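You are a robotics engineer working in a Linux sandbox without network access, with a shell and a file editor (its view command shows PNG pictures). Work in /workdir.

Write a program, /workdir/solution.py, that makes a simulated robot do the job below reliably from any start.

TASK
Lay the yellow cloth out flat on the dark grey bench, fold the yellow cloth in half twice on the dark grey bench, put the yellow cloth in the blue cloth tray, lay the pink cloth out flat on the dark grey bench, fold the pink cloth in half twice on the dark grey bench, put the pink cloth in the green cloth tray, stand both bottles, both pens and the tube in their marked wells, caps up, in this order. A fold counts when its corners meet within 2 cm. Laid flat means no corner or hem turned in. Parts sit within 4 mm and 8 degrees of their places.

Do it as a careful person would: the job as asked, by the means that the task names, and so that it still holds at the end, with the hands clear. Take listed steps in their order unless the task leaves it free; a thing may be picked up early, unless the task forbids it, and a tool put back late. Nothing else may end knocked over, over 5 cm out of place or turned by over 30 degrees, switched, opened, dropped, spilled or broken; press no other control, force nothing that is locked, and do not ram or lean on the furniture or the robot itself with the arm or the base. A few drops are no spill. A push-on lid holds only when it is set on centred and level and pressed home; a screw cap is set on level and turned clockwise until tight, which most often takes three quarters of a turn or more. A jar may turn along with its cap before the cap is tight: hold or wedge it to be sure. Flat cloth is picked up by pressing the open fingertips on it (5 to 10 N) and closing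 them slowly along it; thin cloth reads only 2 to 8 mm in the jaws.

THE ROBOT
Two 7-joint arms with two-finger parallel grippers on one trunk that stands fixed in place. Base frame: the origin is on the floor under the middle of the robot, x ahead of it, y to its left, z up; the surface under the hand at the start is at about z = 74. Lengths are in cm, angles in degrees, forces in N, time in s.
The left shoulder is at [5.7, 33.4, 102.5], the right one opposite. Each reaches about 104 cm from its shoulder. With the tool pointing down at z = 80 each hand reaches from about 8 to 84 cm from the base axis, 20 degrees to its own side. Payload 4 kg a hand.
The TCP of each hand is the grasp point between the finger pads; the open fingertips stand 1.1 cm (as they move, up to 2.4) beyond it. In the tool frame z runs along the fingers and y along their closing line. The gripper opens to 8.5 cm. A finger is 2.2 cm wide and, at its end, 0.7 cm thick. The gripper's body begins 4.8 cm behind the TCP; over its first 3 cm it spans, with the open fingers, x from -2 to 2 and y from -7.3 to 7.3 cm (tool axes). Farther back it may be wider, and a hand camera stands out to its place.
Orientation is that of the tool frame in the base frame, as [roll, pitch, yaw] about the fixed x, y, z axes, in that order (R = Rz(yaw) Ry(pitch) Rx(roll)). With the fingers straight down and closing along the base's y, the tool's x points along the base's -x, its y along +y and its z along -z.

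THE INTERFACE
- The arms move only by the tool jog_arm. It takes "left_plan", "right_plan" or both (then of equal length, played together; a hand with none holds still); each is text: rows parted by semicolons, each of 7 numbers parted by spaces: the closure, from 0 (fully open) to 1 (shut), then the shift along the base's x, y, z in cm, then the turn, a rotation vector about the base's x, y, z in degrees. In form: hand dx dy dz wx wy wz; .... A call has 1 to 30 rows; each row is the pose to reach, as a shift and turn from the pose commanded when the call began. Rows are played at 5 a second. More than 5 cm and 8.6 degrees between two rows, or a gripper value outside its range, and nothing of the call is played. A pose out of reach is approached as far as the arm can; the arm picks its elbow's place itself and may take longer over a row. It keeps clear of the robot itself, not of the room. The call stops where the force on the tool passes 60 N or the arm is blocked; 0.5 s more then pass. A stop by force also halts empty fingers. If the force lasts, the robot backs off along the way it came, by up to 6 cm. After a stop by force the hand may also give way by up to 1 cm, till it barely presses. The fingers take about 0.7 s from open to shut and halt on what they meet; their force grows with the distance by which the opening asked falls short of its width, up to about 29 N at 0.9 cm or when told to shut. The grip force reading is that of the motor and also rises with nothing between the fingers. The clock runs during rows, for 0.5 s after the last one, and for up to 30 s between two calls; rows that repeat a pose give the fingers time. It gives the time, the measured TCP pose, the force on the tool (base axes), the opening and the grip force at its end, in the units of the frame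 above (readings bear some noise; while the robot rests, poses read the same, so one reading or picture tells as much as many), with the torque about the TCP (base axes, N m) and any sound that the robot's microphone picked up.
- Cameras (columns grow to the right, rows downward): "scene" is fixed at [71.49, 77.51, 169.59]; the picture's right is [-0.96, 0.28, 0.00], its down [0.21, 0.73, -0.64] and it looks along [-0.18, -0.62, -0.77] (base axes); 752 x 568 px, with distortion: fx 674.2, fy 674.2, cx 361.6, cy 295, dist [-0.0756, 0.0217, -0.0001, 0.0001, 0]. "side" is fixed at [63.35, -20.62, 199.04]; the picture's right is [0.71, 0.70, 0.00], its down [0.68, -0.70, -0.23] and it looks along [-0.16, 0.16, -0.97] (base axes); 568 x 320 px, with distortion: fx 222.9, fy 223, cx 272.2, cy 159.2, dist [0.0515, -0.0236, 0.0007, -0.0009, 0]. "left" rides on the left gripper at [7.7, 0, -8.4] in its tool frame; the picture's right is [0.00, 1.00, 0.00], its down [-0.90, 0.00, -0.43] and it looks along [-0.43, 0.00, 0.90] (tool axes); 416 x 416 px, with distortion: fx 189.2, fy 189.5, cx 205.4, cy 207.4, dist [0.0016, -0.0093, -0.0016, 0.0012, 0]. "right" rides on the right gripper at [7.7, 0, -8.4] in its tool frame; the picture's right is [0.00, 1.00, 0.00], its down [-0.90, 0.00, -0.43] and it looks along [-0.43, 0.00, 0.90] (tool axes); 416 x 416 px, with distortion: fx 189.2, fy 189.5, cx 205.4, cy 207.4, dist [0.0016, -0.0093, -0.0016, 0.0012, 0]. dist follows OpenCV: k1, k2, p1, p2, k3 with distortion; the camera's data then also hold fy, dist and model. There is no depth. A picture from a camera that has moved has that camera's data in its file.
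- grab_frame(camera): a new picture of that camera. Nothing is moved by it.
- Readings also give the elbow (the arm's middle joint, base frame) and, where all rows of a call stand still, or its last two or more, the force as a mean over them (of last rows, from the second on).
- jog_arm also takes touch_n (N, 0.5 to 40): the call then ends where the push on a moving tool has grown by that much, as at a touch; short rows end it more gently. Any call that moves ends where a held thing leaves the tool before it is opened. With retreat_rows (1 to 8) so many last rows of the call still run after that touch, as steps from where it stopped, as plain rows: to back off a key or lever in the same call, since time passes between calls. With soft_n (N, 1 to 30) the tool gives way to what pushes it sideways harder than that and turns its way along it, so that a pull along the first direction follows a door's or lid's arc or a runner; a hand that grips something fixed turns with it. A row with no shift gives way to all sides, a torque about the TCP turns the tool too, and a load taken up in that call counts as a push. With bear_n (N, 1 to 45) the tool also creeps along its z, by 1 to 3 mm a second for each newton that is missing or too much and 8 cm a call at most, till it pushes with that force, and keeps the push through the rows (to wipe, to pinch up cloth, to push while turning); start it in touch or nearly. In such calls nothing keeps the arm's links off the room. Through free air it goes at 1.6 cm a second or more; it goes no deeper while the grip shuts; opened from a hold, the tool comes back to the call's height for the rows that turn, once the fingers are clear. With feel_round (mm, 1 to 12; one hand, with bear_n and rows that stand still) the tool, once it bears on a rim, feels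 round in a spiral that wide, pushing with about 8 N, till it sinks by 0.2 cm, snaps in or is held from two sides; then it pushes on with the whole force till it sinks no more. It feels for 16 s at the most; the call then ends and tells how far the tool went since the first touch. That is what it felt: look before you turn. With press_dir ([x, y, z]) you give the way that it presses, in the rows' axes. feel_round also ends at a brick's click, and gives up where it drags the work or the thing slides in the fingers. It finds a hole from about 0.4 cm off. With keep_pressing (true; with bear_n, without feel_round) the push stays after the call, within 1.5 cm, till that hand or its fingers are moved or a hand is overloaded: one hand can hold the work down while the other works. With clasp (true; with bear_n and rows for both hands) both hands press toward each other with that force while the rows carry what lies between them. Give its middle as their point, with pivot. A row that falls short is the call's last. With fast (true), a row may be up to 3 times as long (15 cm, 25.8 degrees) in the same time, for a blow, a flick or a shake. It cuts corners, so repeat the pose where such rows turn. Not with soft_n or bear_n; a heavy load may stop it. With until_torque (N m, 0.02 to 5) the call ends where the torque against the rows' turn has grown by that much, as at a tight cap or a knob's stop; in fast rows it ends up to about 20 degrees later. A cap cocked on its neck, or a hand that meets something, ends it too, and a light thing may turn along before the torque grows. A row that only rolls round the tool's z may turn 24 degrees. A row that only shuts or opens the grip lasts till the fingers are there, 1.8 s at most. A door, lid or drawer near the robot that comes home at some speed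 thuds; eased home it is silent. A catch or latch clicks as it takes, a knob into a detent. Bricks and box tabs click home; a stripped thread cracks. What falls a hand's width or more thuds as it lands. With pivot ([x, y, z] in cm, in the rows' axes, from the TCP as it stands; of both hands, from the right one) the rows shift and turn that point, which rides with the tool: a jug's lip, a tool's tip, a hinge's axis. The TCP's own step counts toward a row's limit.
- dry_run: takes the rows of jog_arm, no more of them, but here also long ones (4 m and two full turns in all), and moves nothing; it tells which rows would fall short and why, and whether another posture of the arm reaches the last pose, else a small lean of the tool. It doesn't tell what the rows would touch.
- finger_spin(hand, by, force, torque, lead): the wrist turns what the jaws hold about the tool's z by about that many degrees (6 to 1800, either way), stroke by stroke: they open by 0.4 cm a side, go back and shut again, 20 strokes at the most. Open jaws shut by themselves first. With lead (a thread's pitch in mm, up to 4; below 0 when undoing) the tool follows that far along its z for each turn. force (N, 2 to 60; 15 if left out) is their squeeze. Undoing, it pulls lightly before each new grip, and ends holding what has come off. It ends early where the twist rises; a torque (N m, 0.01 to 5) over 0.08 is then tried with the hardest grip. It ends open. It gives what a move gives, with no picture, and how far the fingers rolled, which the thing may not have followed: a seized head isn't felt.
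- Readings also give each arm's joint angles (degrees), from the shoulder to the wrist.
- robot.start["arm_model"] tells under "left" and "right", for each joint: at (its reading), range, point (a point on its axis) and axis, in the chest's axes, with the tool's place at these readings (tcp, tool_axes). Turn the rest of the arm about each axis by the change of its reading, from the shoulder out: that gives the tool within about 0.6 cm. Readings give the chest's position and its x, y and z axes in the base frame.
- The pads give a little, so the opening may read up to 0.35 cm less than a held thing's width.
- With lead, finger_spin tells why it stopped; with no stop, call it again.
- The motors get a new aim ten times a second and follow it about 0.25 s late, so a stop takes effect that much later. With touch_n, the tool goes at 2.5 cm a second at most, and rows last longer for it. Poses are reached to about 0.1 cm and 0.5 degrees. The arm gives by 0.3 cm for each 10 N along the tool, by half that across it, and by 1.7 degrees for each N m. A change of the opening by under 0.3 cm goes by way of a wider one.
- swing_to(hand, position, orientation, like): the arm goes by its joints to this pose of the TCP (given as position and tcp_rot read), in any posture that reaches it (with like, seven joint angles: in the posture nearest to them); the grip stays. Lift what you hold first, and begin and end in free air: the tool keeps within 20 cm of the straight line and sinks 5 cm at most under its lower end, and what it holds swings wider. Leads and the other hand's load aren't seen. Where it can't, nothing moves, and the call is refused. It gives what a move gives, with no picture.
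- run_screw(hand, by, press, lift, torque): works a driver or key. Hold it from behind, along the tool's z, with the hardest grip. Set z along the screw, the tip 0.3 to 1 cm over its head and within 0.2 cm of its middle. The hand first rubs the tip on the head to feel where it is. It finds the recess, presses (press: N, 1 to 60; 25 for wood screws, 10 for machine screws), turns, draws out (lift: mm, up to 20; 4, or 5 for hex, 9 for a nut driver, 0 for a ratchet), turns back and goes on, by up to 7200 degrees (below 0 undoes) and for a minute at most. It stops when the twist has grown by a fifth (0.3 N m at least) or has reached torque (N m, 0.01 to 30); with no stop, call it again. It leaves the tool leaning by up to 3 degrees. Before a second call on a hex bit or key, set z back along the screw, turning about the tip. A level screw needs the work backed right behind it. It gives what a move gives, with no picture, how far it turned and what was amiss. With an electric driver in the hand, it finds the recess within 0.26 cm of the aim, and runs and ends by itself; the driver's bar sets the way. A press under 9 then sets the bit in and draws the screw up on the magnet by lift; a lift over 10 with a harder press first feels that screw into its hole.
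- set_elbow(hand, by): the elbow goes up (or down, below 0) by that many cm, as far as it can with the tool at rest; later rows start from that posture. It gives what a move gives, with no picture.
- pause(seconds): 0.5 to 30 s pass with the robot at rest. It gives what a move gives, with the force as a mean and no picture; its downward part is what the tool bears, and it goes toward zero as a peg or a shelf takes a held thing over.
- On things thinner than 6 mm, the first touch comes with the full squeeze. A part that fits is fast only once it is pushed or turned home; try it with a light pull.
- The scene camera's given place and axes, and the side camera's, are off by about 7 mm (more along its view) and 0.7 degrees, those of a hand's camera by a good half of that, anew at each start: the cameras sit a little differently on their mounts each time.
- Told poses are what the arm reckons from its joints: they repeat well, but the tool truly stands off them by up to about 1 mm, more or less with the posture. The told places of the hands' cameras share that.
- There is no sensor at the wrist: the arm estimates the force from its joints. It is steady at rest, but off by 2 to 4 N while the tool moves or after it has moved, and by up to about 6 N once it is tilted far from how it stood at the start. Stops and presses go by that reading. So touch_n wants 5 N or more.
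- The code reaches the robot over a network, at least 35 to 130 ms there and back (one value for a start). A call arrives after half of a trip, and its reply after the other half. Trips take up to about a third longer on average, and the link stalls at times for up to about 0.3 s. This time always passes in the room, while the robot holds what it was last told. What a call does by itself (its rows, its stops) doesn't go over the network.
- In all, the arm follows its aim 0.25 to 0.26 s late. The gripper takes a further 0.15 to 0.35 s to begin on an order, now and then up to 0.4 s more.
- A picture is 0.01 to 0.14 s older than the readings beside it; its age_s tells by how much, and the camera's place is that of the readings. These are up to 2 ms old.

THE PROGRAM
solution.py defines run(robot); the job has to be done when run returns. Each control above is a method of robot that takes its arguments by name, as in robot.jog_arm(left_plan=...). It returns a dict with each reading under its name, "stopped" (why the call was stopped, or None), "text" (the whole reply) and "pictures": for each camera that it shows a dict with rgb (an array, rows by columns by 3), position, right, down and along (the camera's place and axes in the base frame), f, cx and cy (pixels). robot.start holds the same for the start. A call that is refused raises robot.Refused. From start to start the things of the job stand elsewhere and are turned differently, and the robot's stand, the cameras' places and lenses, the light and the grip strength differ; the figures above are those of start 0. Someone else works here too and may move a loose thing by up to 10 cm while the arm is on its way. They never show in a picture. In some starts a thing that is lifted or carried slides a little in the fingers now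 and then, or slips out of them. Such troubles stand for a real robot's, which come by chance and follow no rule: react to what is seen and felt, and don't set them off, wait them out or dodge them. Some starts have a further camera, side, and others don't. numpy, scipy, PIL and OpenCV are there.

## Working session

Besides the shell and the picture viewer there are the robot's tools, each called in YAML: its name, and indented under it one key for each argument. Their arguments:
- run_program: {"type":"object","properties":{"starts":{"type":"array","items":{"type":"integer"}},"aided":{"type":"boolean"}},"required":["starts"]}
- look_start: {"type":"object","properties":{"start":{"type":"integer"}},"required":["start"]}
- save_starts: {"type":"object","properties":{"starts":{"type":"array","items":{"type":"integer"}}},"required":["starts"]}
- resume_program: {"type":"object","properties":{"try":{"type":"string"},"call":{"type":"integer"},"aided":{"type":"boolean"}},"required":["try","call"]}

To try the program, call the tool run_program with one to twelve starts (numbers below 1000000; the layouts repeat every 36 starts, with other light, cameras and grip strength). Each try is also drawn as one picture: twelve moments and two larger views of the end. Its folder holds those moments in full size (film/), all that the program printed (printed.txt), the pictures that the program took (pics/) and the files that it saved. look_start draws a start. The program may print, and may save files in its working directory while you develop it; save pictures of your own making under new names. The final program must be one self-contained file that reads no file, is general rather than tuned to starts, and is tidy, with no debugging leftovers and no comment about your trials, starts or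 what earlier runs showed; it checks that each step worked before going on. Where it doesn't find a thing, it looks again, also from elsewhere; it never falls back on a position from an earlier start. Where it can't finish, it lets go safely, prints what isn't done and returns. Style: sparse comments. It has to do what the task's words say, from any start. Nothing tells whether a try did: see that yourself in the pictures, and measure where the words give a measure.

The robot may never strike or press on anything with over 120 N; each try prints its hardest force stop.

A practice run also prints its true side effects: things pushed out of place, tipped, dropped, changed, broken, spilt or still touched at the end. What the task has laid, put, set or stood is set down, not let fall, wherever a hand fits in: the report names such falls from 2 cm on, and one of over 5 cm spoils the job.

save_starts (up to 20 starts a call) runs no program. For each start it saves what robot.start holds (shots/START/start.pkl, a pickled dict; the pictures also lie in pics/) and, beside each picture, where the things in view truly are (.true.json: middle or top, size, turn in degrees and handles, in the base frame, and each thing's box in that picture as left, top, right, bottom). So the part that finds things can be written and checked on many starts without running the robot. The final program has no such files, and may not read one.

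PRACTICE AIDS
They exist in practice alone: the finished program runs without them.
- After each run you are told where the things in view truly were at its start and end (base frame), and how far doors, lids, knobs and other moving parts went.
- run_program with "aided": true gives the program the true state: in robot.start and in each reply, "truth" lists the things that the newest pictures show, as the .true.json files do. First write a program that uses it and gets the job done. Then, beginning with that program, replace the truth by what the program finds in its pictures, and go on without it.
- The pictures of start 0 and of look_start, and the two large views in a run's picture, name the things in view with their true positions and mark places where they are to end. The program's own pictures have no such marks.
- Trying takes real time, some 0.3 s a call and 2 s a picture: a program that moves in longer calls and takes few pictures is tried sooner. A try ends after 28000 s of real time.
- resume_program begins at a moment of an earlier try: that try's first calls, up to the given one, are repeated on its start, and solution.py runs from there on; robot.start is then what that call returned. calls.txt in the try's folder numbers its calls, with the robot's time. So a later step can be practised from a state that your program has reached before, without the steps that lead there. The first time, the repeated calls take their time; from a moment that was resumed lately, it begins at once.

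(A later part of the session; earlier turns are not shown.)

View /workdir/v/a.png

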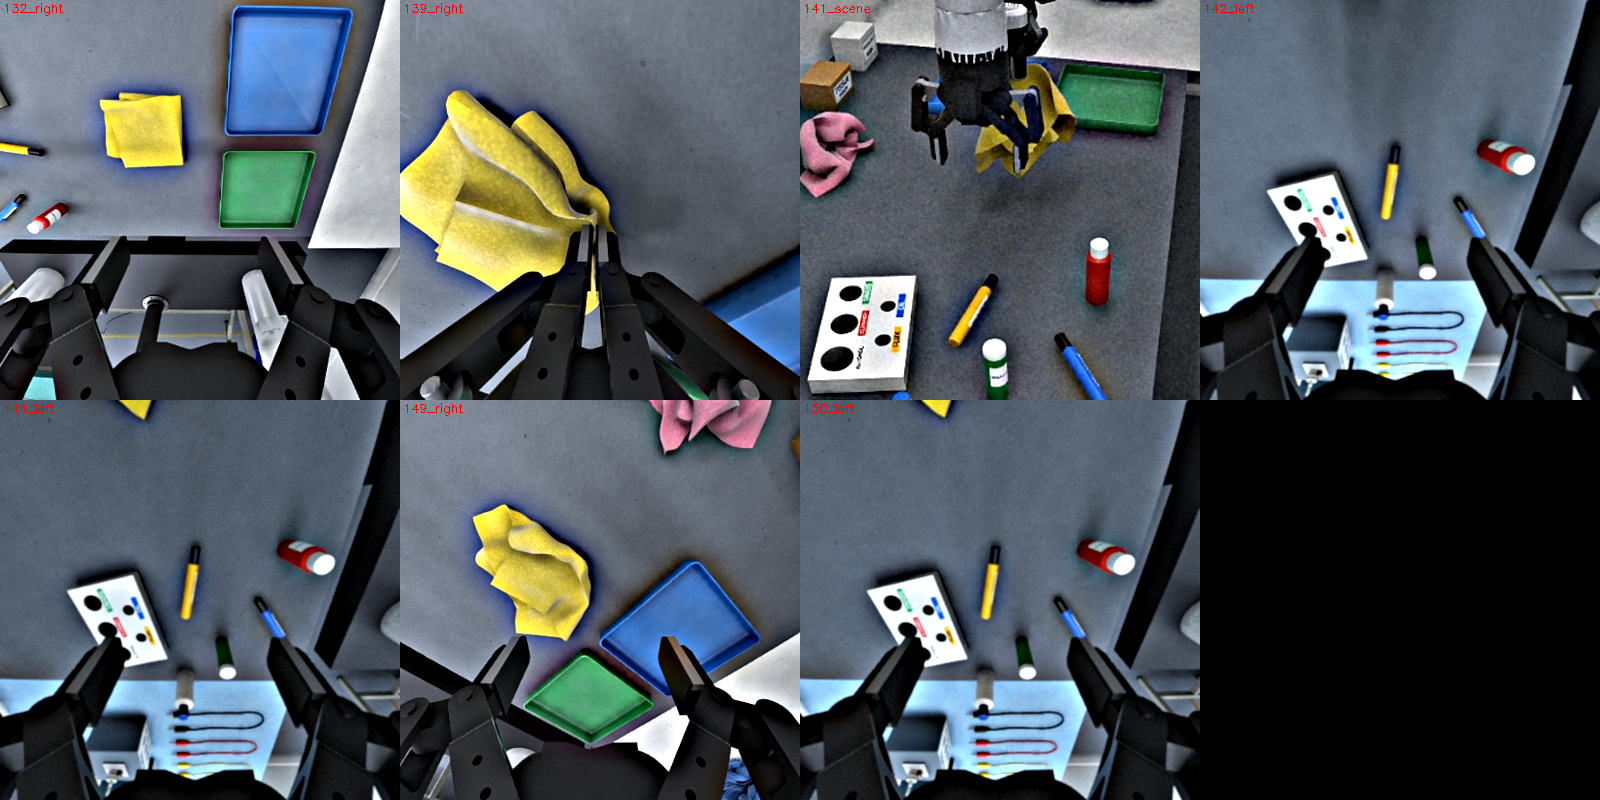

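```bash
cd /workdir; ls; wc -l src/*; cat src/10_core.py src/20_view.py
```

```text
dev
pics
runs
shots
solution.py
src
src_038
start0
v
  252 src/10_core.py
  155 src/20_view.py
  116 src/30_shape.py
  446 src/40_cloth.py
  195 src/50_find.py
  275 src/60_kit.py
  178 src/80_job.py
 1617 total
"""Flattens and folds two cloths, lays them in their trays and stands the cleaning kit in its block."""
import itertools
import math
from collections import namedtuple
from functools import cached_property, partial

import cv2
import numpy as np
from scipy.optimize import least_squares, minimize
from scipy.spatial.transform import Rotation
import time, pickle  #D
T0, LIMIT = time.time(), 48  #D
LOG = open("log.txt", "w", buffering=1)  #D
def log(*a): print(*[np.round(x, 2).tolist() if isinstance(x, (np.ndarray, float)) else x for x in a], file=LOG)  #D

BENCH = 74.0
HANDS = ("left", "right")
SIDE = {"left": 1, "right": -1}
OTHER = {"left": "right", "right": "left"}
SHOULDER = {"left": np.array([5.7, 33.4, 102.5]), "right": np.array([5.7, -33.4, 102.5])}
WRIST = 30.95
REACH = 70.5
JAW = 8.5


class Trouble(Exception):
    """A step that could not be done."""


def unit(v):
    v = np.asarray(v, float)
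    return v / max(np.linalg.norm(v), 1e-9)


def norm(v):
    return float(np.linalg.norm(v))


def heading(angle):
    return np.array([math.cos(math.radians(angle)), math.sin(math.radians(angle))])


def bearing(v):
    return math.degrees(math.atan2(v[1], v[0]))


def across(v):
    return np.array([-v[1], v[0]])


def at(xy, z):
    return np.array([xy[0], xy[1], z], float)


def wrap(angle, near=0.0, period=360.0):
    return (angle - near + period / 2) % period - period / 2 + near


def closure(width):
    return float(np.clip(1 - width / JAW, 0, 1))


# ---------------------------------------------------------------- motion

class Pose(namedtuple("Pose", "p yaw lean grip")):
    """TCP place; yaw 0 has the camera toward the robot; lean is where the fingers point, in degrees from down."""

    @property
    def axes(self):
        tilt = Rotation.from_rotvec([self.lean[1], -self.lean[0], 0], degrees=True)
        return (tilt * Rotation.from_euler("z", self.yaw, degrees=True)).as_matrix() @ np.diag([-1.0, 1.0, -1.0])

    @property
    def wrist(self):
        return self.p - WRIST * self.axes[:, 2]

    def spheres(self):
        """Rough shape of the hand and wrist: middles and radii."""
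        half = JAW * (1 - self.grip) / 2
        finger = [(0.55, half + 0.4, 1.2, 0.75), (-0.55, half + 0.4, 1.2, 0.75), (0, half + 0.7, -0.8, 1.2),
                  (0, half + 1.3, -3.4, 1.6), (0, 2.8 + half * 0.55, -6.8, 2.2)]
        shape = np.array([(x, side * y, z, r) for x, y, z, r in finger for side in (1, -1)] + [
            (0, 0, -10.5, 4.2), (7.7, 0, -9.7, 2.8), (5, 0, -14, 2), (-4.5, 0, -15, 2.6), (0, 0, -17, 4.8),
            (0, 0, -23, 6.3), (0, 0, -30, 7)])
        return np.column_stack([self.p + shape[:, :3] @ self.axes.T, shape[:, 3]])

    def but(self, **changes):
        return self._replace(**{k: np.array(v, float) if k in ("p", "lean") else v for k, v in changes.items()})

    def shifted(self, by):
        return self.but(p=self.p + by)

    def toward(self, other, part):
        return Pose(*(a + part * (b - a) for a, b in zip(self, other)))


def pose(p, yaw, lean=(0, 0), grip=0.0):
    return Pose(np.array(p, float), float(yaw), np.array(lean, float), grip)


def pose_from(hand, p, axes, grip):
    z = axes[:, 2]
    lean = unit(z[:2]) * math.degrees(math.acos(np.clip(-z[2], -1, 1)))
    upright = Rotation.from_rotvec([-lean[1], lean[0], 0], degrees=True).apply(axes[:, 0])
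    return pose(p, wrap(bearing(-upright), 146 * SIDE[hand]), lean, grip)


def gap(first, second):
    """Least distance between two sets of spheres."""
    if not len(first) or not len(second):
        return math.inf
    return float((np.linalg.norm(first[:, None, :3] - second[:, :3], axis=-1) - first[:, 3:] - second[:, 3]).min())


def in_reach(hand, q):
    return norm(q.wrist - SHOULDER[hand]) <= REACH


def reaching(hand, q):
    """The pose, leaned away from the shoulder as far as its place needs."""
    out = unit((q.p - SHOULDER[hand])[:2])
    for extra in range(0, 60, 2):
        leaned = q.but(lean=q.lean + extra * out)
        if in_reach(hand, leaned):
            break
    return leaned


def overlooking(hand, xy, height, yaw):
    """The hand above a place or, if that is too far, nearer the shoulder and pointing at it."""
    out = unit(xy - SHOULDER[hand][:2])
    for lean in range(0, 60, 2):
        q = pose(at(xy - height * math.tan(math.radians(lean)) * out, BENCH + height), yaw, lean * out)
        if in_reach(hand, q):
            break
    return q


def resting(hand):
    return pose([38, 36 * SIDE[hand], BENCH + 30], 150 * SIDE[hand])


class Rig:
    """The two arms and their cameras."""

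    def __init__(self, robot):
        self.robot = robot
        self.now = dict(robot.start)
        self.grip = {h: closure(self.width(h)) for h in HANDS}
        self.mount = {h: np.zeros(6) for h in HANDS}
        self.truth = robot.start.get("truth")  #D
        self.calls = 0  #D

    def width(self, hand):
        return self.now[hand + "_gripper_width"]

    def force(self, hand):
        return np.array(self.now[hand + "_force"], float)

    def pose(self, hand):
        axes = Rotation.from_euler("xyz", self.now[hand + "_tcp_rot"], degrees=True).as_matrix()
        return pose_from(hand, self.now[hand + "_position"], axes, self.grip[hand])

    def call(self, control, **arguments):
        t0 = time.time()  #D
        if t0 - T0 > LIMIT * 60: raise Trouble("time")  #D
        self.calls += 1  #D
        reply = getattr(self.robot, control)(**arguments)
        self.now.update(reply)
        self.truth = reply.get("truth") or self.truth  #D
        if control != "dry_run": log("#%d" % self.calls, control[:4], "%.0fs t=%.1f" % (time.time() - t0, self.now["clock"]), *[" ".join([h[0], *("%.1f" % v for v in self.pose(h).p), "y%.0f" % self.pose(h).yaw, "l%.0f,%.0f" % tuple(self.pose(h).lean), "F%.0f,%.0f,%.0f" % tuple(self.force(h)), "w%.2f/%.0f" % (self.width(h), self.now[h + "_grip_force"])]) for h in HANDS if h + "_plan" in arguments or h == arguments.get("hand")], arguments.get("camera", ""), {k: v for k, v in arguments.items() if k not in ("left_plan", "right_plan", "camera")} or "", (reply.get("stopped") or "")[:200])  #D
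        return reply

    def look(self, hand):
        picture = self.call("grab_frame", camera=hand)["pictures"][hand]
        return View(picture, hand, self.mount[hand])

    def plan_text(self, hand, poses):
        start = self.pose(hand)
        turns = Rotation.from_matrix([q.axes @ start.axes.T for q in poses]).as_rotvec(degrees=True)
        return "; ".join(" ".join("%.3f" % v for v in (q.grip, *(q.p - start.p), *turn)) for q, turn in zip(poses, turns))

    def play(self, rows, **options):
        """Runs each hand's poses as rows; tells why they were stopped, if they were."""
        for first in range(0, max(map(len, rows.values())), 30):
            part = {h: poses[first:first + 30] for h, poses in rows.items()}
            plans = {h + "_plan": self.plan_text(h, poses) for h, poses in part.items()}
            self.grip.update({h: poses[-1].grip for h, poses in part.items()})
            stopped = self.call("jog_arm", **plans, **options)["stopped"]
            if stopped:
                return stopped
        return None

    def rows_for(self, ways, step, turn_step=7.8):
        ways = {h: w if isinstance(w, list) else [w] for h, w in ways.items()}
        rows = {h: [] for h in ways}
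        last = {h: self.pose(h) for h in ways}
        for i in range(max(map(len, ways.values()))):
            goal = {h: w[min(i, len(w) - 1)] for h, w in ways.items()}
            count = 1
            for h, q in goal.items():
                turn = abs(q.yaw - last[h].yaw) + 0.3 * norm(q.lean - last[h].lean), norm(q.lean - last[h].lean)
                count = max(count, math.ceil(norm(q.p - last[h].p) / step), math.ceil(math.hypot(*turn) / turn_step))
            for h, q in goal.items():
                rows[h] += [last[h].toward(q, (j + 1) / count) for j in range(count)]
            last = goal
        return rows

    def can_follow(self, hand, way):
        rows = self.rows_for({hand: way}, 40, 40)[hand]
        try:
            reply = self.call("dry_run", **{hand + "_plan": self.plan_text(hand, rows)})
        except self.robot.Refused as refusal:
            log("dry refused", str(refusal)[:150])  #D
            return False
        if any("fall short" in key for key in reply): log("dry", len(rows), reply["text"][:170])  #D
        return not any("fall short" in key for key in reply)

    def move(self, ways, step=4.5, hold=0, **options):
        """Takes each hand through its waypoints, the hands in step with each other."""
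        return self.play({h: r + r[-1:] * hold for h, r in self.rows_for(ways, step).items()}, **options)

    def travel(self, goals):
        """Goes through free air, round the other hand if it is in the way."""
        here = {h: self.pose(h) for h in HANDS}

        def route(spread, rise):
            ways = {}
            for h, goal in goals.items():
                z = max(here[h].p[2], goal.p[2], BENCH + rise)
                wide = [q.but(p=at(q.p + [0, spread * SIDE[h], 0], z)) for q in (here[h], goal)]
                ways[h] = [reaching(h, q) for q in wide] + [goal] if spread else [goal]
            return ways

        def clearance(ways):
            rows = self.rows_for(ways, 4.5)
            count = len(next(iter(rows.values())))
            return min(gap(*(rows.get(h, [here[h]] * count)[i].spheres() for h in HANDS)) for i in range(count))

        routes = [route(spread, rise) for spread, rise in ((0, 0), (4, 0), (9, 0), (15, 0), (15, 30))]
        ways = next((r for r in routes if clearance(r) > 0.5), None) or max(routes, key=clearance)
        for attempt in range(3):
            stopped = self.move(ways)
            if not stopped:
                return
            ways = route(6 * (attempt + 1), 20)
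        raise Trouble(f"an arm could not get to its place: {stopped}")

    def thing(self, name):  #D
        tr = self.truth.get("things", self.truth) if isinstance(self.truth, dict) else self.truth  #D
        return next((t for t in tr or [] if t["name"] == name and "centre" in t), None)  #D


# ---------------------------------------------------------------- pictures

CLEAR_ROWS = 232
MAP_CORNER, MAP_SHAPE, CELL = np.array([12.0, -66.0]), (470, 660), 0.2
# Hue range and least saturation, once the bench is made neutral grey.
COLOURS = {
    "yellow": (41, 60, 0.42), "pink": (-26, -2, 0.24), "red": (-4, 14, 0.42), "orange": (26, 46, 0.34),
    "green": (105, 165, 0.2), "blue": (205, 232, 0.3),
}


class View:
    """A hand camera's picture, with the camera's mounting error taken out."""

    def __init__(self, picture, hand, mount):
        self.picture, self.hand = picture, hand
        self.rgb = picture["rgb"]
        self.focal = np.array([picture["f"], picture.get("fy", picture["f"])])
        self.middle = np.array([picture["cx"], picture["cy"]])
        self.dist = np.array(picture.get("dist", np.zeros(5)), float)
        self.shades = {}
        self.remount(mount)

    def remount(self, mount):
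        told = np.array([self.picture[k] for k in ("right", "down", "along")], float).T
        self.place = np.array(self.picture["position"], float) + told @ mount[:3]
        self.axes = told @ Rotation.from_rotvec(mount[3:], degrees=True).as_matrix()

    def project(self, points):
        d = (np.asarray(points, float) - self.place) @ self.axes
        x, y = (d[..., i] / np.maximum(d[..., 2], 1e-3) for i in (0, 1))
        k1, k2, p1, p2, _ = self.dist
        r = np.minimum(x * x + y * y, 3.0)
        gain = 1 + k1 * r + k2 * r * r
        u = x * gain + 2 * p1 * x * y + p2 * (r + 2 * x * x)
        v = y * gain + p1 * (r + 2 * y * y) + 2 * p2 * x * y
        return np.stack([u, v], -1) * self.focal + self.middle

    def rays(self, pixels):
        plain = ((np.asarray(pixels, float).reshape(-1, 2) - self.middle) / self.focal)[:, None]
        xy = cv2.undistortPoints(plain, np.eye(3), self.dist)[:, 0]
        return np.column_stack([xy, np.ones(len(xy))]) @ self.axes.T

    def on_level(self, pixels, z):
        rays = self.rays(pixels)
        return (self.place + rays * ((z - self.place[2]) / rays[:, 2:]))[:, :2]

    def read(self, image, points):
        """The image at a grid of points in space, and which of them it shows."""
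        uv = self.project(points).astype(np.float32)
        seen = (uv.min(-1) > 2) & (uv[..., 0] < image.shape[1] - 3) & (uv[..., 1] < CLEAR_ROWS)
        return cv2.remap(image, uv[..., 0], uv[..., 1], cv2.INTER_LINEAR), seen

    def from_above(self, image, z):
        """The image as a map of the level z (rows along x, columns along y), and where it shows that level."""
        points = MAP_CORNER + CELL * np.moveaxis(np.indices(MAP_SHAPE), 0, -1)
        return self.read(image, np.dstack([points, np.full(MAP_SHAPE, z)]))

    @cached_property
    def clear(self):
        """The pixels that the open fingers don't cover."""
        rows, columns = np.indices(self.rgb.shape[:2])
        return (rows < CLEAR_ROWS) | ((rows < 315) & (np.abs(columns - self.middle[0]) < 22))

    @cached_property
    def hsv(self):
        """Hue, saturation and brightness, with the bench as neutral grey of brightness 1."""
        rgb = cv2.GaussianBlur(self.rgb.astype(np.float32), (0, 0), 0.6)
        pixels = np.argwhere(np.ones((CLEAR_ROWS // 4, rgb.shape[1] // 4))) * 4
        places, samples = self.on_level(pixels[:, ::-1], BENCH), rgb[pixels[:, 0], pixels[:, 1]]
        dull = np.ptp(samples, axis=1) < 0.33 * samples.max(1)
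        central = dull & (np.abs(places - [58, 0]) < [26, 38]).all(1)
        samples = samples[central if central.sum() > 300 else dull]
        low, high = np.percentile(samples.sum(1), [20, 50])
        grey = samples[(samples.sum(1) >= low) & (samples.sum(1) <= high)].mean(0)
        return cv2.cvtColor(rgb / grey, cv2.COLOR_RGB2HSV)

    def shade(self, colour):
        """From 1 where a pixel has the colour to -1 where it has not."""
        if colour not in self.shades:
            hue, saturation, light = np.moveaxis(self.hsv, -1, 0)
            if colour == "white":
                fit = np.minimum((light - 1.55) / 0.3, (0.3 - saturation) / 0.1)
            elif colour == "black":
                fit = np.minimum((0.72 - light) / 0.15, (0.45 - saturation) / 0.1)
            else:
                low, high, least = COLOURS[colour]
                inside = (high - low) / 2 - np.abs(wrap(hue - (low + high) / 2))
                fit = np.minimum(np.minimum(inside / 2, (saturation - least) / 0.12), (light - 0.3) / 0.1)
            self.shades[colour] = np.clip(fit, -1, 1).astype(np.float32)
        return self.shades[colour]


def blend(views, images, z):
    """Mean map of the level z over the views that show each place; -1 where none does."""
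    maps = [view.from_above(image, z) for view, image in zip(views, images)]
    count = sum(seen.astype(np.float32) for _, seen in maps)
    return np.where(count > 0, sum(image * seen for image, seen in maps) / np.maximum(count, 1), -1), count > 0


def blobs(mask):
    """The mask's connected pieces, largest first."""
    count, labels, stats, _ = cv2.connectedComponentsWithStats(mask.astype(np.uint8))
    return (labels == i for i in sorted(range(1, count), key=lambda i: -stats[i, cv2.CC_STAT_AREA]))


def outline(mask):
    contours = cv2.findContours(mask.astype(np.uint8), cv2.RETR_EXTERNAL, cv2.CHAIN_APPROX_NONE)[0]
    return max(contours, key=len)[:, 0, ::-1]


def calibrate(views):
    """The camera's offset from its told place that makes the rays to like marks in the views meet."""
    z = BENCH + 1
    maps = []
    for view in views:
        light = np.log(view.rgb.astype(np.float32).mean(2) + 10)
        light, seen = view.from_above(light, z)
        detail = cv2.GaussianBlur(light, (0, 0), 1) - cv2.GaussianBlur(light, (0, 0), 12)
        maps.append((np.clip(128 + 110 * detail, 0, 255).astype(np.uint8), cv2.erode(seen.astype(np.uint8), np.ones((21, 21)))))
    pairs = []
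    for i, j in itertools.permutations(range(len(views)), 2):
        (first, seen_first), (second, seen_second) = maps[i], maps[j]
        marks = cv2.goodFeaturesToTrack(first, 120, 0.03, 6, mask=seen_first & seen_second, blockSize=7)
        if marks is None:
            continue
        there, found, misfit = cv2.calcOpticalFlowPyrLK(first, second, marks, None, winSize=(13, 13), maxLevel=2)
        back = cv2.calcOpticalFlowPyrLK(second, first, there, None, winSize=(13, 13), maxLevel=2)[0]
        good = (found[:, 0] == 1) & (np.linalg.norm(back - marks, axis=-1)[:, 0] < 0.4) & (misfit[:, 0] < 12)
        if good.any():
            places = [np.column_stack([MAP_CORNER + CELL * m[good, 0, ::-1], np.full(good.sum(), z)]) for m in (marks, there)]
            pairs.append((views[i], views[i].project(places[0]), views[j], views[j].project(places[1])))

    def misses(mount):
        for view in views:
            view.remount(mount)
        gaps = [mount / 0.25 * 0.05]
        for first, pixels, second, others in pairs:
            rays, base = first.rays(pixels), second.place - first.place
            normal = np.cross(rays, base)
            other = second.rays(others)
            gap = np.sum(normal * other, 1) / np.linalg.norm(normal, axis=1) / np.linalg.norm(other, axis=1)
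            gaps.append(gap * (second.place[2] - z))
        return np.concatenate(gaps)

    mount = np.zeros(6)
    for scale in (0.3, 0.1, 0.05):
        mount = least_squares(misses, mount, loss="cauchy", f_scale=scale).x
    for view in views:
        view.remount(mount)
    left = misses(mount)  #D
    log("mount", mount, "marks", len(left), "median gap", float(np.median(np.abs(left))))  #D
    return mount
```

```bash
cd /workdir; cat src/40_cloth.py
```

```text
# ---------------------------------------------------------------- cloth handling

ROUNDS = 16
PINCH = 6.0
YAWS = (-12, 258)
HIGH = BENCH + 13
SMOOTH = 0.13
FROM_HEM, FROM_SIDE = 3.9, 1.8
PRESS = {"bear_n": 8, "press_dir": [0, 0, -1]}
Spot = namedtuple("Spot", "xy closings flat")


def tip_length(width):
    return float(np.interp(width, [0, 3.2, 5, 6, JAW], [2.57, 2.5, 2.25, 2.05, 1.2]))


def touching(xy, yaw, lean, width, level=BENCH):
    """The pose whose fingertips just touch the level at xy."""
    angle = math.radians(norm(lean))
    tip = tip_length(width)
    z = level + tip * math.cos(angle) + 1.1 * math.sin(angle)
    return pose(at(xy - tip * math.sin(angle) * unit(lean), z), yaw, lean, closure(width))


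def yaw_range(hand):
    return sorted(SIDE[hand] * y for y in YAWS)


def yaws_for(hand, closing):
    low, high = yaw_range(hand)
    return np.arange(low + (bearing(closing) - 90 - low) % 180, high, 180)


def turned(poses, angle, middle=None):
    """The hands turned as one about their middle, and moved to another."""
    own = np.mean([q.p for q in poses.values()], axis=0)
    spin = Rotation.from_euler("z", angle, degrees=True).as_matrix()
    return {h: q.but(p=(own if middle is None else middle) + spin @ ((q.p - own) * [1, 1, 0]), lean=spin[:2, :2] @ q.lean,
                     yaw=float(np.clip(q.yaw + angle, *yaw_range(h)))) for h, q in poses.items()}


def line_of(poses):
    return (poses["left"].p - poses["right"].p)[:2]


class Cloths:
    """Flattening and folding in the free part of the bench beside the trays."""

    def __init__(self, rig):
        self.rig, self.centre = rig, None
        self.obstacles = np.zeros((0, 4))
        self.random = np.random.default_rng(0)
        self.led = np.zeros(2)
        self.variant = 0  #D

    def observe(self, colour, around=None, level=BENCH + 0.2):
        around = self.centre if around is None else around
        self.colour = colour  #D
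        patch = None
        for attempt, shift in enumerate([(0, 0), (0, 0), (20, 0), (0, 20), (0, -24), (22, -24)]):
            middle = patch.middle if patch else around + shift
            yaws = {h: 180 * SIDE[h] if attempt else self.rig.pose(h).yaw for h in HANDS}
            self.rig.travel({h: overlooking(h, middle + [0, 12.5 * SIDE[h]], 33, yaws[h]) for h in HANDS})
            patch = find_patch([self.rig.look(h) for h in HANDS], colour, level)
            if patch: self.report(patch, colour)  #D
            if patch and (patch.whole or attempt >= 2):
                return patch
        raise Trouble(f"the {colour} cloth was not found")

    def report(self, patch, colour):  #D
        t = self.rig.thing(colour + " cloth")  #D
        c = np.array(t["own_corners"]) if t else np.zeros((4, 3))  #D
        log("SEEN", colour, "area %.0f" % patch.area, np.round(patch.sides, 1), "dent", patch.dent, "whole" if patch.whole else "CUT", "FLAT" if patch.spans(CLOTH, CLOTH, 1.0, 0.7) else "", "TRUE", t and t["lies_open"], t and t["top_z"], np.round(np.linalg.norm(c - np.roll(c, -1, 0), axis=1), 1), "at", c.tolist())  #D
        pickle.dump((self.rig.calls, colour, patch.rim, c), open("seen.pkl", "ab"))  #D

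    # ---- choosing grips

    def grip_options(self, hand, spot):
        """Ways to put the open fingertips on a spot, with what each costs."""
        options = []
        leans = range(-32, 33, 8) if spot.flat else range(-48, 49, 8)
        for rank, closing in enumerate(spot.closings):
            for yaw, lean in itertools.product(yaws_for(hand, closing), leans):
                q = touching(spot.xy, yaw, lean * across(closing), PINCH)
                if in_reach(hand, q) and in_reach(hand, q.shifted([0, 0, 5])) and gap(q.spheres(), self.obstacles) > 0.7:
                    options.append((0.4 * rank + abs(lean) / 14 + (lean / 30) ** 2 + abs(yaw - 146 * SIDE[hand]) / 110, q))
        return sorted(options, key=lambda option: option[0])[:24]

    def pair_plan(self, spots, goal, stops=()):
        """The cheapest poses for both hands that stay clear of each other, also while their line turns to the goal."""
        turn = wrap(goal - bearing(spots["left"].xy - spots["right"].xy))
        if abs(turn) > 115:
            return math.inf, None

        def moments(plan):
            yield from (turned(plan, part * turn) for part in (0, 0.5, 1))
            yield from ({**plan, h: plan[h].shifted([0, 0, up])} for h in HANDS if not spots[h].flat for up in (5, 11))
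            yield from ({h: reaching(h, q) for h, q in turned(plan, turn, stop).items()} for stop in stops)

        options = [[(cost + abs(q.yaw + turn - np.clip(q.yaw + turn, *yaw_range(h))) / 20, q)
                    for cost, q in self.grip_options(h, spots[h])] for h in HANDS]
        pairs = [(a + b, {"left": p, "right": q}) for (a, p), (b, q) in itertools.product(*options)]
        for cost, plan in sorted(pairs, key=lambda pair: pair[0]):
            if all(gap(*(q.spheres() for q in moment.values())) > 0.8 for moment in moments(plan)):
                strain = sum(norm(reaching(h, q).lean - q.lean) for stop in stops for h, q in turned(plan, turn, stop).items())
                return cost + abs(turn) / 90 + strain / 10, plan
        return math.inf, None

    def best_pair(self, candidates):
        """Poses and spots for the cheapest of (cost, spot, spot) that the hands can do."""
        least, best = math.inf, (None, None)
        for cost, a, b in sorted(candidates, key=lambda c: c[0])[:16]:
            for spots in ({"left": a, "right": b}, {"left": b, "right": a}):
                if cost + 0.5 < least:
                    effort, plan = self.pair_plan(spots, 90)
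                    if cost + effort / 2 < least:
                        least, best = cost + effort / 2, (plan, spots)
        return best

    @staticmethod
    def fold_spot(patch, xy):
        over = bearing(patch.over_creases(xy))
        return Spot(xy, [heading(over + a) for a in (0, 30, -30, 60, -60, 90)], False)

    @staticmethod
    def hem_spot(patch, xy, inward):
        """A spot for a flat pinch across a hem, if the cloth is smooth there and both fingers are on it."""
        xy = xy + FROM_HEM * inward
        if patch.roughness(xy) < SMOOTH and patch.sample(patch.depth, [xy + 3.3 * inward, xy - 2.8 * inward]).min() > 0.3:
            return Spot(xy, [inward], True)
        return None

    def corner_spot(self, patch, corner, side):
        along = corner.edges[side]
        inward = across(along) * np.sign(across(along) @ corner.edges[1 - side])
        return self.hem_spot(patch, corner.xy + FROM_SIDE * along, inward)

    def hem_grips(self, patch):
        """Pairs of spots at both ends of a whole hem."""
        for a, b in itertools.permutations(patch.corners, 2):
            along = unit(b.xy - a.xy)
            length = norm(b.xy - a.xy)
            if CLOTH - 2.3 < length < CLOTH + 1.5 and a.edges[0] @ along > 0.88 and b.edges[1] @ along < -0.88:
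                spots = self.corner_spot(patch, a, 0), self.corner_spot(patch, b, 1)
                if all(spots):
                    yield abs(length - CLOTH) - 3 + 15 * sum(patch.roughness(s.xy) for s in spots), *spots

    def corner_grips(self, patch):
        """Pairs of a spot at a free corner and one far along its hem."""
        for corner, side in itertools.product(patch.corners, (0, 1)):
            turn = np.sign(across(corner.edges[side]) @ corner.edges[1 - side])
            first = self.corner_spot(patch, corner, side)
            points = patch.walk(corner.index, 1 - 2 * side)
            apart = np.linalg.norm(points - corner.xy, axis=1)
            for distance in np.arange(min(25.5, apart.max() - 0.5), 13, -1.5) if first else ():
                xy = points[np.argmax(apart > distance)]
                inward = turn * across(unit(xy - corner.xy))
                cost = 0.25 * (26 - distance) + 15 * patch.roughness(first.xy) + self.random.uniform(0, 0.5)
                second = distance < corner.runs[side] - 1 and self.hem_spot(patch, xy, inward)
                if second:
                    yield cost + 15 * patch.roughness(second.xy), first, second
                elif patch.sample(patch.depth, xy + 3 * inward) > 1.2:
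                    yield cost + 1.9 + 0.4 * max(0, distance - corner.runs[side]), first, self.fold_spot(patch, xy + 3 * inward)

    def heap_grips(self, patch):
        """Pairs of spots on the folds, far apart and to one side of the cloth."""
        ring = MAP_CORNER + CELL * outline(patch.depth > min(2.8, 0.7 * patch.depth.max()))
        spots = [self.fold_spot(patch, xy) for xy in ring[::10]]
        for a, b in itertools.combinations(spots, 2):
            apart = norm(a.xy - b.xy)
            aside = abs((patch.middle - a.xy) @ across(unit(b.xy - a.xy)))
            if apart > 11.5:
                yield 0.25 * max(0, 20 - apart) - 0.25 * aside + self.random.uniform(0, 1), a, b

    def choose(self, patch, stale):
        """Hems come first; the edge that was held last may be turned under, and chance helps out of a rut."""
        def weighed(candidates):
            for cost, a, b in candidates:
                ahead = unit((a.xy + b.xy) / 2 - patch.middle) @ self.led
                yield cost + max(ahead, 0) + self.random.uniform(0, 0.8 * stale), a, b

        plan, spots = self.best_pair(weighed([*self.hem_grips(patch), *self.corner_grips(patch)]))
        return (plan, spots) if plan else self.best_pair(self.heap_grips(patch))

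    # ---- moves

    def holds(self, hand):
        return self.rig.grip[hand] > 0.9 and self.rig.width(hand) > 0.09

    def hover(self, plan):
        self.rig.travel({h: reaching(h, q.but(p=at(q.p, HIGH))) for h, q in plan.items()})

    def tighten(self, hands):
        weak = [h for h in hands if self.holds(h) and self.rig.now[h + "_grip_force"] < 14]
        if weak:
            self.rig.play({h: [self.rig.pose(h).but(grip=g) for g in (0.948, 1.0, 1.0)] for h in weak})

    def shut(self, hands, **options):
        rig = self.rig
        grips = [*np.linspace(closure(PINCH), 0.985, 10 if options else 5)[1:], 0.948, 1.0]
        rig.play({h: [rig.pose(h).but(grip=g) for g in grips] for h in hands}, **options)
        self.tighten(hands)

    def pinch(self, plan):
        """Presses the open fingertips on flat cloth and draws them shut."""
        rig = self.rig
        rig.move({h: [q.shifted([0, 0, 4]), q.shifted([0, 0, 0.7])] for h, q in plan.items()})
        rig.play({h: [rig.pose(h)] * 6 for h in plan}, **PRESS)
        self.shut(plan, **PRESS)

    def pluck(self, plan, heights):
        """Takes only the topmost folds, so that no pile is crushed; goes deeper while the fingers stay empty."""
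        rig = self.rig
        for height in heights:
            rig.move({h: [rig.pose(h).but(grip=q.grip), q.shifted([0, 0, 6]), q.shifted([0, 0, height])] for h, q in plan.items()})
            self.shut(plan)
            rig.move({h: rig.pose(h).shifted([0, 0, 3.5]) for h in plan}, step=2)
            plan = {h: q for h, q in plan.items() if not self.holds(h)}
            if not plan:
                return
        rig.play({h: [rig.pose(h).but(grip=q.grip)] * 2 for h, q in plan.items()})
        self.pinch(plan)

    def take(self, patch, plan, spots):
        """Grips the spots; tells whether each hand got hold of cloth."""
        rig = self.rig
        flat = {h: q for h, q in plan.items() if spots[h].flat}
        if flat:
            self.pinch(flat)
            missed = {h: q for h, q in flat.items() if not self.holds(h)}
            if missed:
                rig.move({h: [rig.pose(h).shifted([0, 0, 2.5]), q.shifted([0, 0, 3])] for h, q in missed.items()}, hold=2)
                self.pinch(missed)
        if len(flat) < len(plan) and all(self.holds(h) for h in flat):
            self.pluck({h: q for h, q in plan.items() if h not in flat}, (3.0, 1.9, 0.9)[patch.area > 290:])
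        return all(self.holds(h) for h in plan)

    def carry(self, ways, step=3.0, **options):
        """Moves hands that hold the cloth; tells whether they all still do."""
        stopped = self.rig.move({h: [reaching(h, q) for q in way] for h, way in ways.items()}, step=step, **options)
        return not stopped and all(self.holds(h) for h in ways)

    def rise(self, hands):
        self.rig.move({h: reaching(h, self.rig.pose(h).but(p=at(self.rig.pose(h).p, max(HIGH, self.rig.pose(h).p[2])))) for h in hands})

    def let_go(self, hands):
        """Lays down what the hands hold, along a slope toward the middle of the free space; opens them and rises."""
        rig = self.rig
        held = [rig.pose(h).p for h in hands if self.holds(h)]
        if held and held[0][2] > BENCH + 8:
            drop = held[0][2] - BENCH - 6.5
            slope = [np.sign(self.centre[0] - held[0][0]) * min(drop, 24), 0, -drop]
            rig.move({h: reaching(h, rig.pose(h).shifted(slope)) for h in hands}, step=3)
        rig.play({h: [rig.pose(h).but(grip=closure(3))] * 3 for h in hands})
        self.rise(hands)

    def spread(self, hands, way, span=PINCH):
        """Sets the fingertips down and opens the leading one along the cloth, which draws the pinched ridge flat."""
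        rig = self.rig
        rig.play({h: [rig.pose(h)] * 5 for h in hands}, **PRESS)

        def opened(q, width):
            return q.but(p=q.p + at(width / 2 * way, tip_length(width) - tip_length(0) - 0.25), grip=closure(width))

        rig.play({h: [opened(rig.pose(h), width) for width in [*np.linspace(0, span, 9)[1:], span, span]] for h in hands})

    def draw(self, hands, way):
        """Draws the cloth along by its hem with shut fingertips, which pulls out the last pleat."""
        rig = self.rig
        steps = [(0, 2.5, closure(PINCH)), (1.2, 3.5, closure(1.5)), (2.4, 3.5, 1.0), (2.4, 1.3, 1.0)]
        rig.move({h: [rig.pose(h).shifted(at(d * way, z)).but(grip=grip) for d, z, grip in steps] for h in hands}, step=1)
        rig.play({h: [rig.pose(h)] * 5 for h in hands}, **PRESS)
        rig.move({h: rig.pose(h).shifted(at(7 * way, 0)) for h in hands}, step=1, **PRESS)

    def lift_off(self, hands):
        rig = self.rig
        for _ in range(2):
            if not rig.move({h: reaching(h, rig.pose(h).but(p=at(rig.pose(h).p, BENCH + 9), grip=min(rig.grip[h], 0.85))) for h in hands}):
                break

    def trail(self, hand, patch, start, end):
        """Lifts the cloth by one hand and lays it down from start to end."""
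        inner = MAP_CORNER + CELL * np.argwhere(patch.depth > 0.75 * patch.depth.max())
        spots = [self.fold_spot(patch, xy) for xy in [inner.mean(0), *self.random.choice(inner, 5)]]
        choices = [(cost + 0.4 * rank, q, spot) for rank, spot in enumerate(spots) for cost, q in self.grip_options(hand, spot)[:1]]
        if not choices:
            raise Trouble("a cloth is out of reach")
        _, q, spot = min(choices, key=lambda choice: choice[0])
        self.rig.travel({OTHER[hand]: resting(OTHER[hand])})
        self.hover({hand: q})
        self.led = np.zeros(2)
        if self.take(patch, {hand: q}, {hand: spot}):
            q = self.rig.pose(hand)
            way = [q.but(p=at(q.p, BENCH + 14))]
            way += [q.but(p=at(xy, BENCH + z), lean=(0, 0)) for xy, z in ((q.p, 34), (start, 34), (end, 6.5))]
            self.carry({hand: way}, step=3.5)
        self.let_go([hand])

    def hang(self, bulk, start, goal):
        """Peels the cloth off the bench and takes both hands to start, their line turned to the goal."""
        poses = {h: self.rig.pose(h) for h in HANDS}
        turn = wrap(goal - bearing(line_of(poses)))
        middle = (poses["left"].p + poses["right"].p)[:2] / 2
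        peeled = at(middle + 0.8 * bulk, BENCH + 14)
        stages = [turned(poses, 0, peeled)]
        for part in np.linspace(0, 1, 2 + int(abs(turn) / 25))[1:]:
            stages.append(turned(poses, part * turn, at(peeled + part * (start - peeled), peeled[2] + part ** 0.5 * (start[2] - peeled[2]))))
        return stages[-1] if self.carry({h: [stage[h] for stage in stages] for h in HANDS}, step=3.5) else None

    def lay(self, patch, spots):
        """Hangs the cloth between both hands, draws it taut and lays it down along x."""
        rig = self.rig
        line = line_of({h: rig.pose(h) for h in HANDS})
        bulk = float((patch.middle - rig.pose("left").p[:2]) @ across(unit(line)))
        way = np.array([1.0 if bulk > 0 else -1.0, 0.0])
        by_hem = all(spot.flat for spot in spots.values())
        whole_hem = by_hem and norm(line) > CLOTH - 6
        # The lower edge meets the bench at a low angle, so that it trails and is not turned under.
        path = [(-25, 29.5), (-25, 26), (-25, 26), (-17, 23.3), (-1, 6), (2, 6)] if by_hem else [(-21, 32), (5, 6.5), (11, 6.5)]
        poses = self.hang(bulk * across(unit(line)), at(self.centre + path[0][0] * way, BENCH + path[0][1]), 90)
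        self.led = way * (1 if whole_hem else 6)
        if not poses:
            return
        room = max((CLOTH - 2 if whole_hem else 34) - norm(line), 1)
        rig.move({h: rig.pose(h).shifted([0, SIDE[h] * room / 2, 0]) for h in HANDS}, step=0.5, touch_n=5)
        half = min(norm(line_of({h: rig.pose(h) for h in HANDS})) / 2 - 0.25, 15.5)
        log("LAY whole", whole_hem, "way", way[0], "span", norm(line), "taut", 2 * half + 0.5)  #D
        if by_hem: self.spy("hanging")  #D
        ways = {h: [poses[h].but(p=at(self.centre + d * way + [0, SIDE[h] * half], BENCH + z)) for d, z in path] for h in HANDS}
        if whole_hem:
            for h in HANDS:
                ways[h][-1] = ways[h][-1].but(lean=(0, 0))
                ways[h].append(ways[h][-1].shifted(at(-2.5 * way, -3.0)))
        if self.carry(ways, step=4.3 if by_hem else 3.5) and whole_hem:
            self.spread(HANDS, way)
            self.draw(HANDS, way)
            self.lift_off(HANDS)

    def spy(self, what):  #D
        self.rig.call("grab_frame", camera="scene")  #D
        t = self.rig.thing(self.colour + " cloth")  #D
        log("SPY", what, t and t["top_z"], t and t["own_corners"])  #D

    def unmoved(self, patch, hands):
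        """Whether the hovering hands see the cloth where it was."""
        views = [self.rig.look(h) for h in hands]
        shade, seen = blend(views, [v.shade(patch.colour) for v in views], patch.level)
        near = seen & (cv2.dilate(patch.mask, np.ones((41, 41))) > 0)
        wrong = cv2.erode((near & ((shade > 0) != (patch.mask > 0))).astype(np.uint8), np.ones((5, 5)))
        log("UNMOVED", wrong.sum() * CELL ** 2)  #D
        return wrong.sum() * CELL ** 2 < 6

    # ---- steps

    def flatten(self, colour, patch):
        """Lays the cloth down by the best two spots, again and again, till its outline is the full square."""
        best, stale, nearly = 0, 0, 0
        self.led = np.zeros(2)
        for _ in range(ROUNDS):
            nearly += patch.spans(CLOTH, CLOTH, 1.3, 1.3)
            if patch.spans(CLOTH, CLOTH, 1.0, 0.7) or (nearly > 3 and patch.spans(CLOTH, CLOTH, 1.3, 1.3)):
                return patch
            best, stale = max(best, patch.area), 0 if patch.area > best + 25 else stale + 1
            plan, spots = self.choose(patch, stale) if stale < 4 + 3 * (best > 600) else (None, None)
            log("ROUND", "stale", stale, plan and [(np.round(spots[h].xy, 1).tolist(), spots[h].flat) for h in HANDS])  #D
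            if plan:
                self.hover(plan)
                if self.take(patch, plan, spots):
                    self.lay(patch, spots)
                if any(self.rig.grip[h] > 0.9 for h in HANDS):
                    self.let_go(HANDS)
            else:
                self.fetch(patch)
                best = 0
            patch = self.observe(colour)
        raise Trouble(f"the {colour} cloth would not lie flat")

    def fetch(self, patch):
        """Brings the cloth to the middle of the free space with one hand, which also undoes its folds."""
        hand = "left" if patch.middle[1] > max(0, self.centre[1] - 8) else "right"
        self.trail(hand, patch, self.centre + [10, -8 * SIDE[hand]], self.centre + [-4, 8 * SIDE[hand]])

    def fold(self, patch, first):
        """Lifts the cloth along a middle line and lays the two hanging halves down together."""
        rig = self.rig
        quad = patch.quad
        middles = (quad + np.roll(quad, -1, 0)) / 2
        lines = [(middles[k], middles[k + 2]) for k in (0, 1)]
        a, b = min(lines, key=lambda line: abs(unit(line[1] - line[0])[0]) if first else norm(line[1] - line[0]))
        along = unit(b - a)
        inset = FROM_SIDE if first else (norm(b - a) - 10.4) / 2
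        ends = [Spot(xy, [across(along)], True) for xy in (a + inset * along, b - inset * along)]
        way = np.array([1.0, 0.0] if first else [0.0, -1.0])
        middle = np.array([42.0, self.centre[1] + 2] if first else [48.0, self.centre[1] + 1])
        stops = at(middle - 12 * way, BENCH + 18), at(middle + 14 * way, BENCH + 9)
        choices = [(*self.pair_plan(spots, goal, stops), spots, goal) for goal in ([90] if first else [0, 180])
                   for spots in (dict(zip(HANDS, ends)), dict(zip(HANDS, ends[::-1])))]
        _, plan, spots, goal = min(choices, key=lambda choice: choice[0])
        log("FOLD", first, goal, "variant", self.variant % 3, plan and [(np.round(q.p, 1).tolist(), round(q.yaw), np.round(q.lean).tolist()) for q in plan.values()])  #D
        if not plan:
            return self.fetch(patch)
        self.hover(plan)
        if self.unmoved(patch, HANDS) and self.take(patch, plan, spots):
            poses = self.hang(np.zeros(2), stops[0], goal)
            low = 3.6 if first else 4.2
            path, step = [(0, 15.5), (0, 15.5), (10, 12.3), (20, low + 1), (23, low)], 3.6
            if self.variant % 3 == 1: path, step = [(0, 15.8), (0, 15.8), (14, 11.5), (21, 6), (23, low)], 7.5  #D
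            if self.variant % 3 == 2: path, step = [(0, 15.3), (0, 15.3), (13, 12.3), (23, low)], 1.8  #D
            self.variant += 1  #D
            self.spy("hanging")  #D
            if poses and self.carry({h: [q.but(p=at(q.p[:2] + d * way, BENCH + z)) for d, z in path] for h, q in poses.items()}, step=step, **({"fast": True} if step > 5 else {})):
                self.spy("laid")  #D
                rig.move({h: rig.pose(h).but(grip=closure(4)) for h in HANDS}, hold=1)
                sweep = [(2.5, 0.3), (4.5, 1.5), (4.5, 7)] if first else [(2.5, 1.2), (3.5, 3), (3.5, 7)]
                rig.move({h: [reaching(h, rig.pose(h).shifted(at(d * way, z))) for d, z in sweep] for h in HANDS}, step=2.5)
        if any(rig.grip[h] > 0.9 for h in HANDS):
            self.let_go(HANDS)

    def put_in(self, patch, tray):
        """Takes the folded cloth by its last fold and draws it over the rim into the tray."""
        rig, hand = self.rig, "right"
        middles = (patch.quad + np.roll(patch.quad, -1, 0)) / 2
        k = int(np.argmin(middles[:, 1]))
        inward = unit(middles[k - 2] - middles[k])
        spot = Spot(middles[k] + FROM_HEM * inward, [inward], True)
        way = min((unit(edge) for edge in tray - np.roll(tray, 1, 0)), key=lambda edge: edge[1])
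        turn = wrap(bearing(way) - bearing(-inward))
        options = [q for _, q in self.grip_options(hand, spot) if YAWS[0] < -(q.yaw + turn) < YAWS[1]]
        if not options:
            return self.fetch(patch)
        rig.travel({"left": resting("left")})
        self.hover({hand: options[0]})
        if self.unmoved(patch, [hand]) and self.take(patch, {hand: options[0]}, {hand: spot}):
            q = rig.pose(hand)
            path = [(-15, 13.5), (-5, 11), (0.5, 6.5), (3, 5.4), (1.8, 4)]
            ways = [q.but(p=at(q.p[:2] + 5 * inward, BENCH + 14))]
            ways += [q.but(p=at(tray.mean(0) + d * way, BENCH + z), yaw=q.yaw + turn, lean=(0, 0)) for d, z in path]
            self.carry({hand: ways[:2]}, step=2.5); self.spy("hanging"); ways = ways[1:]  #D
            if self.carry({hand: ways}, step=2.5):
                self.spy("laid")  #D
                self.spread([hand], way, 5.3)
                self.lift_off([hand])
        if rig.grip[hand] > 0.9:
            self.let_go([hand])
```

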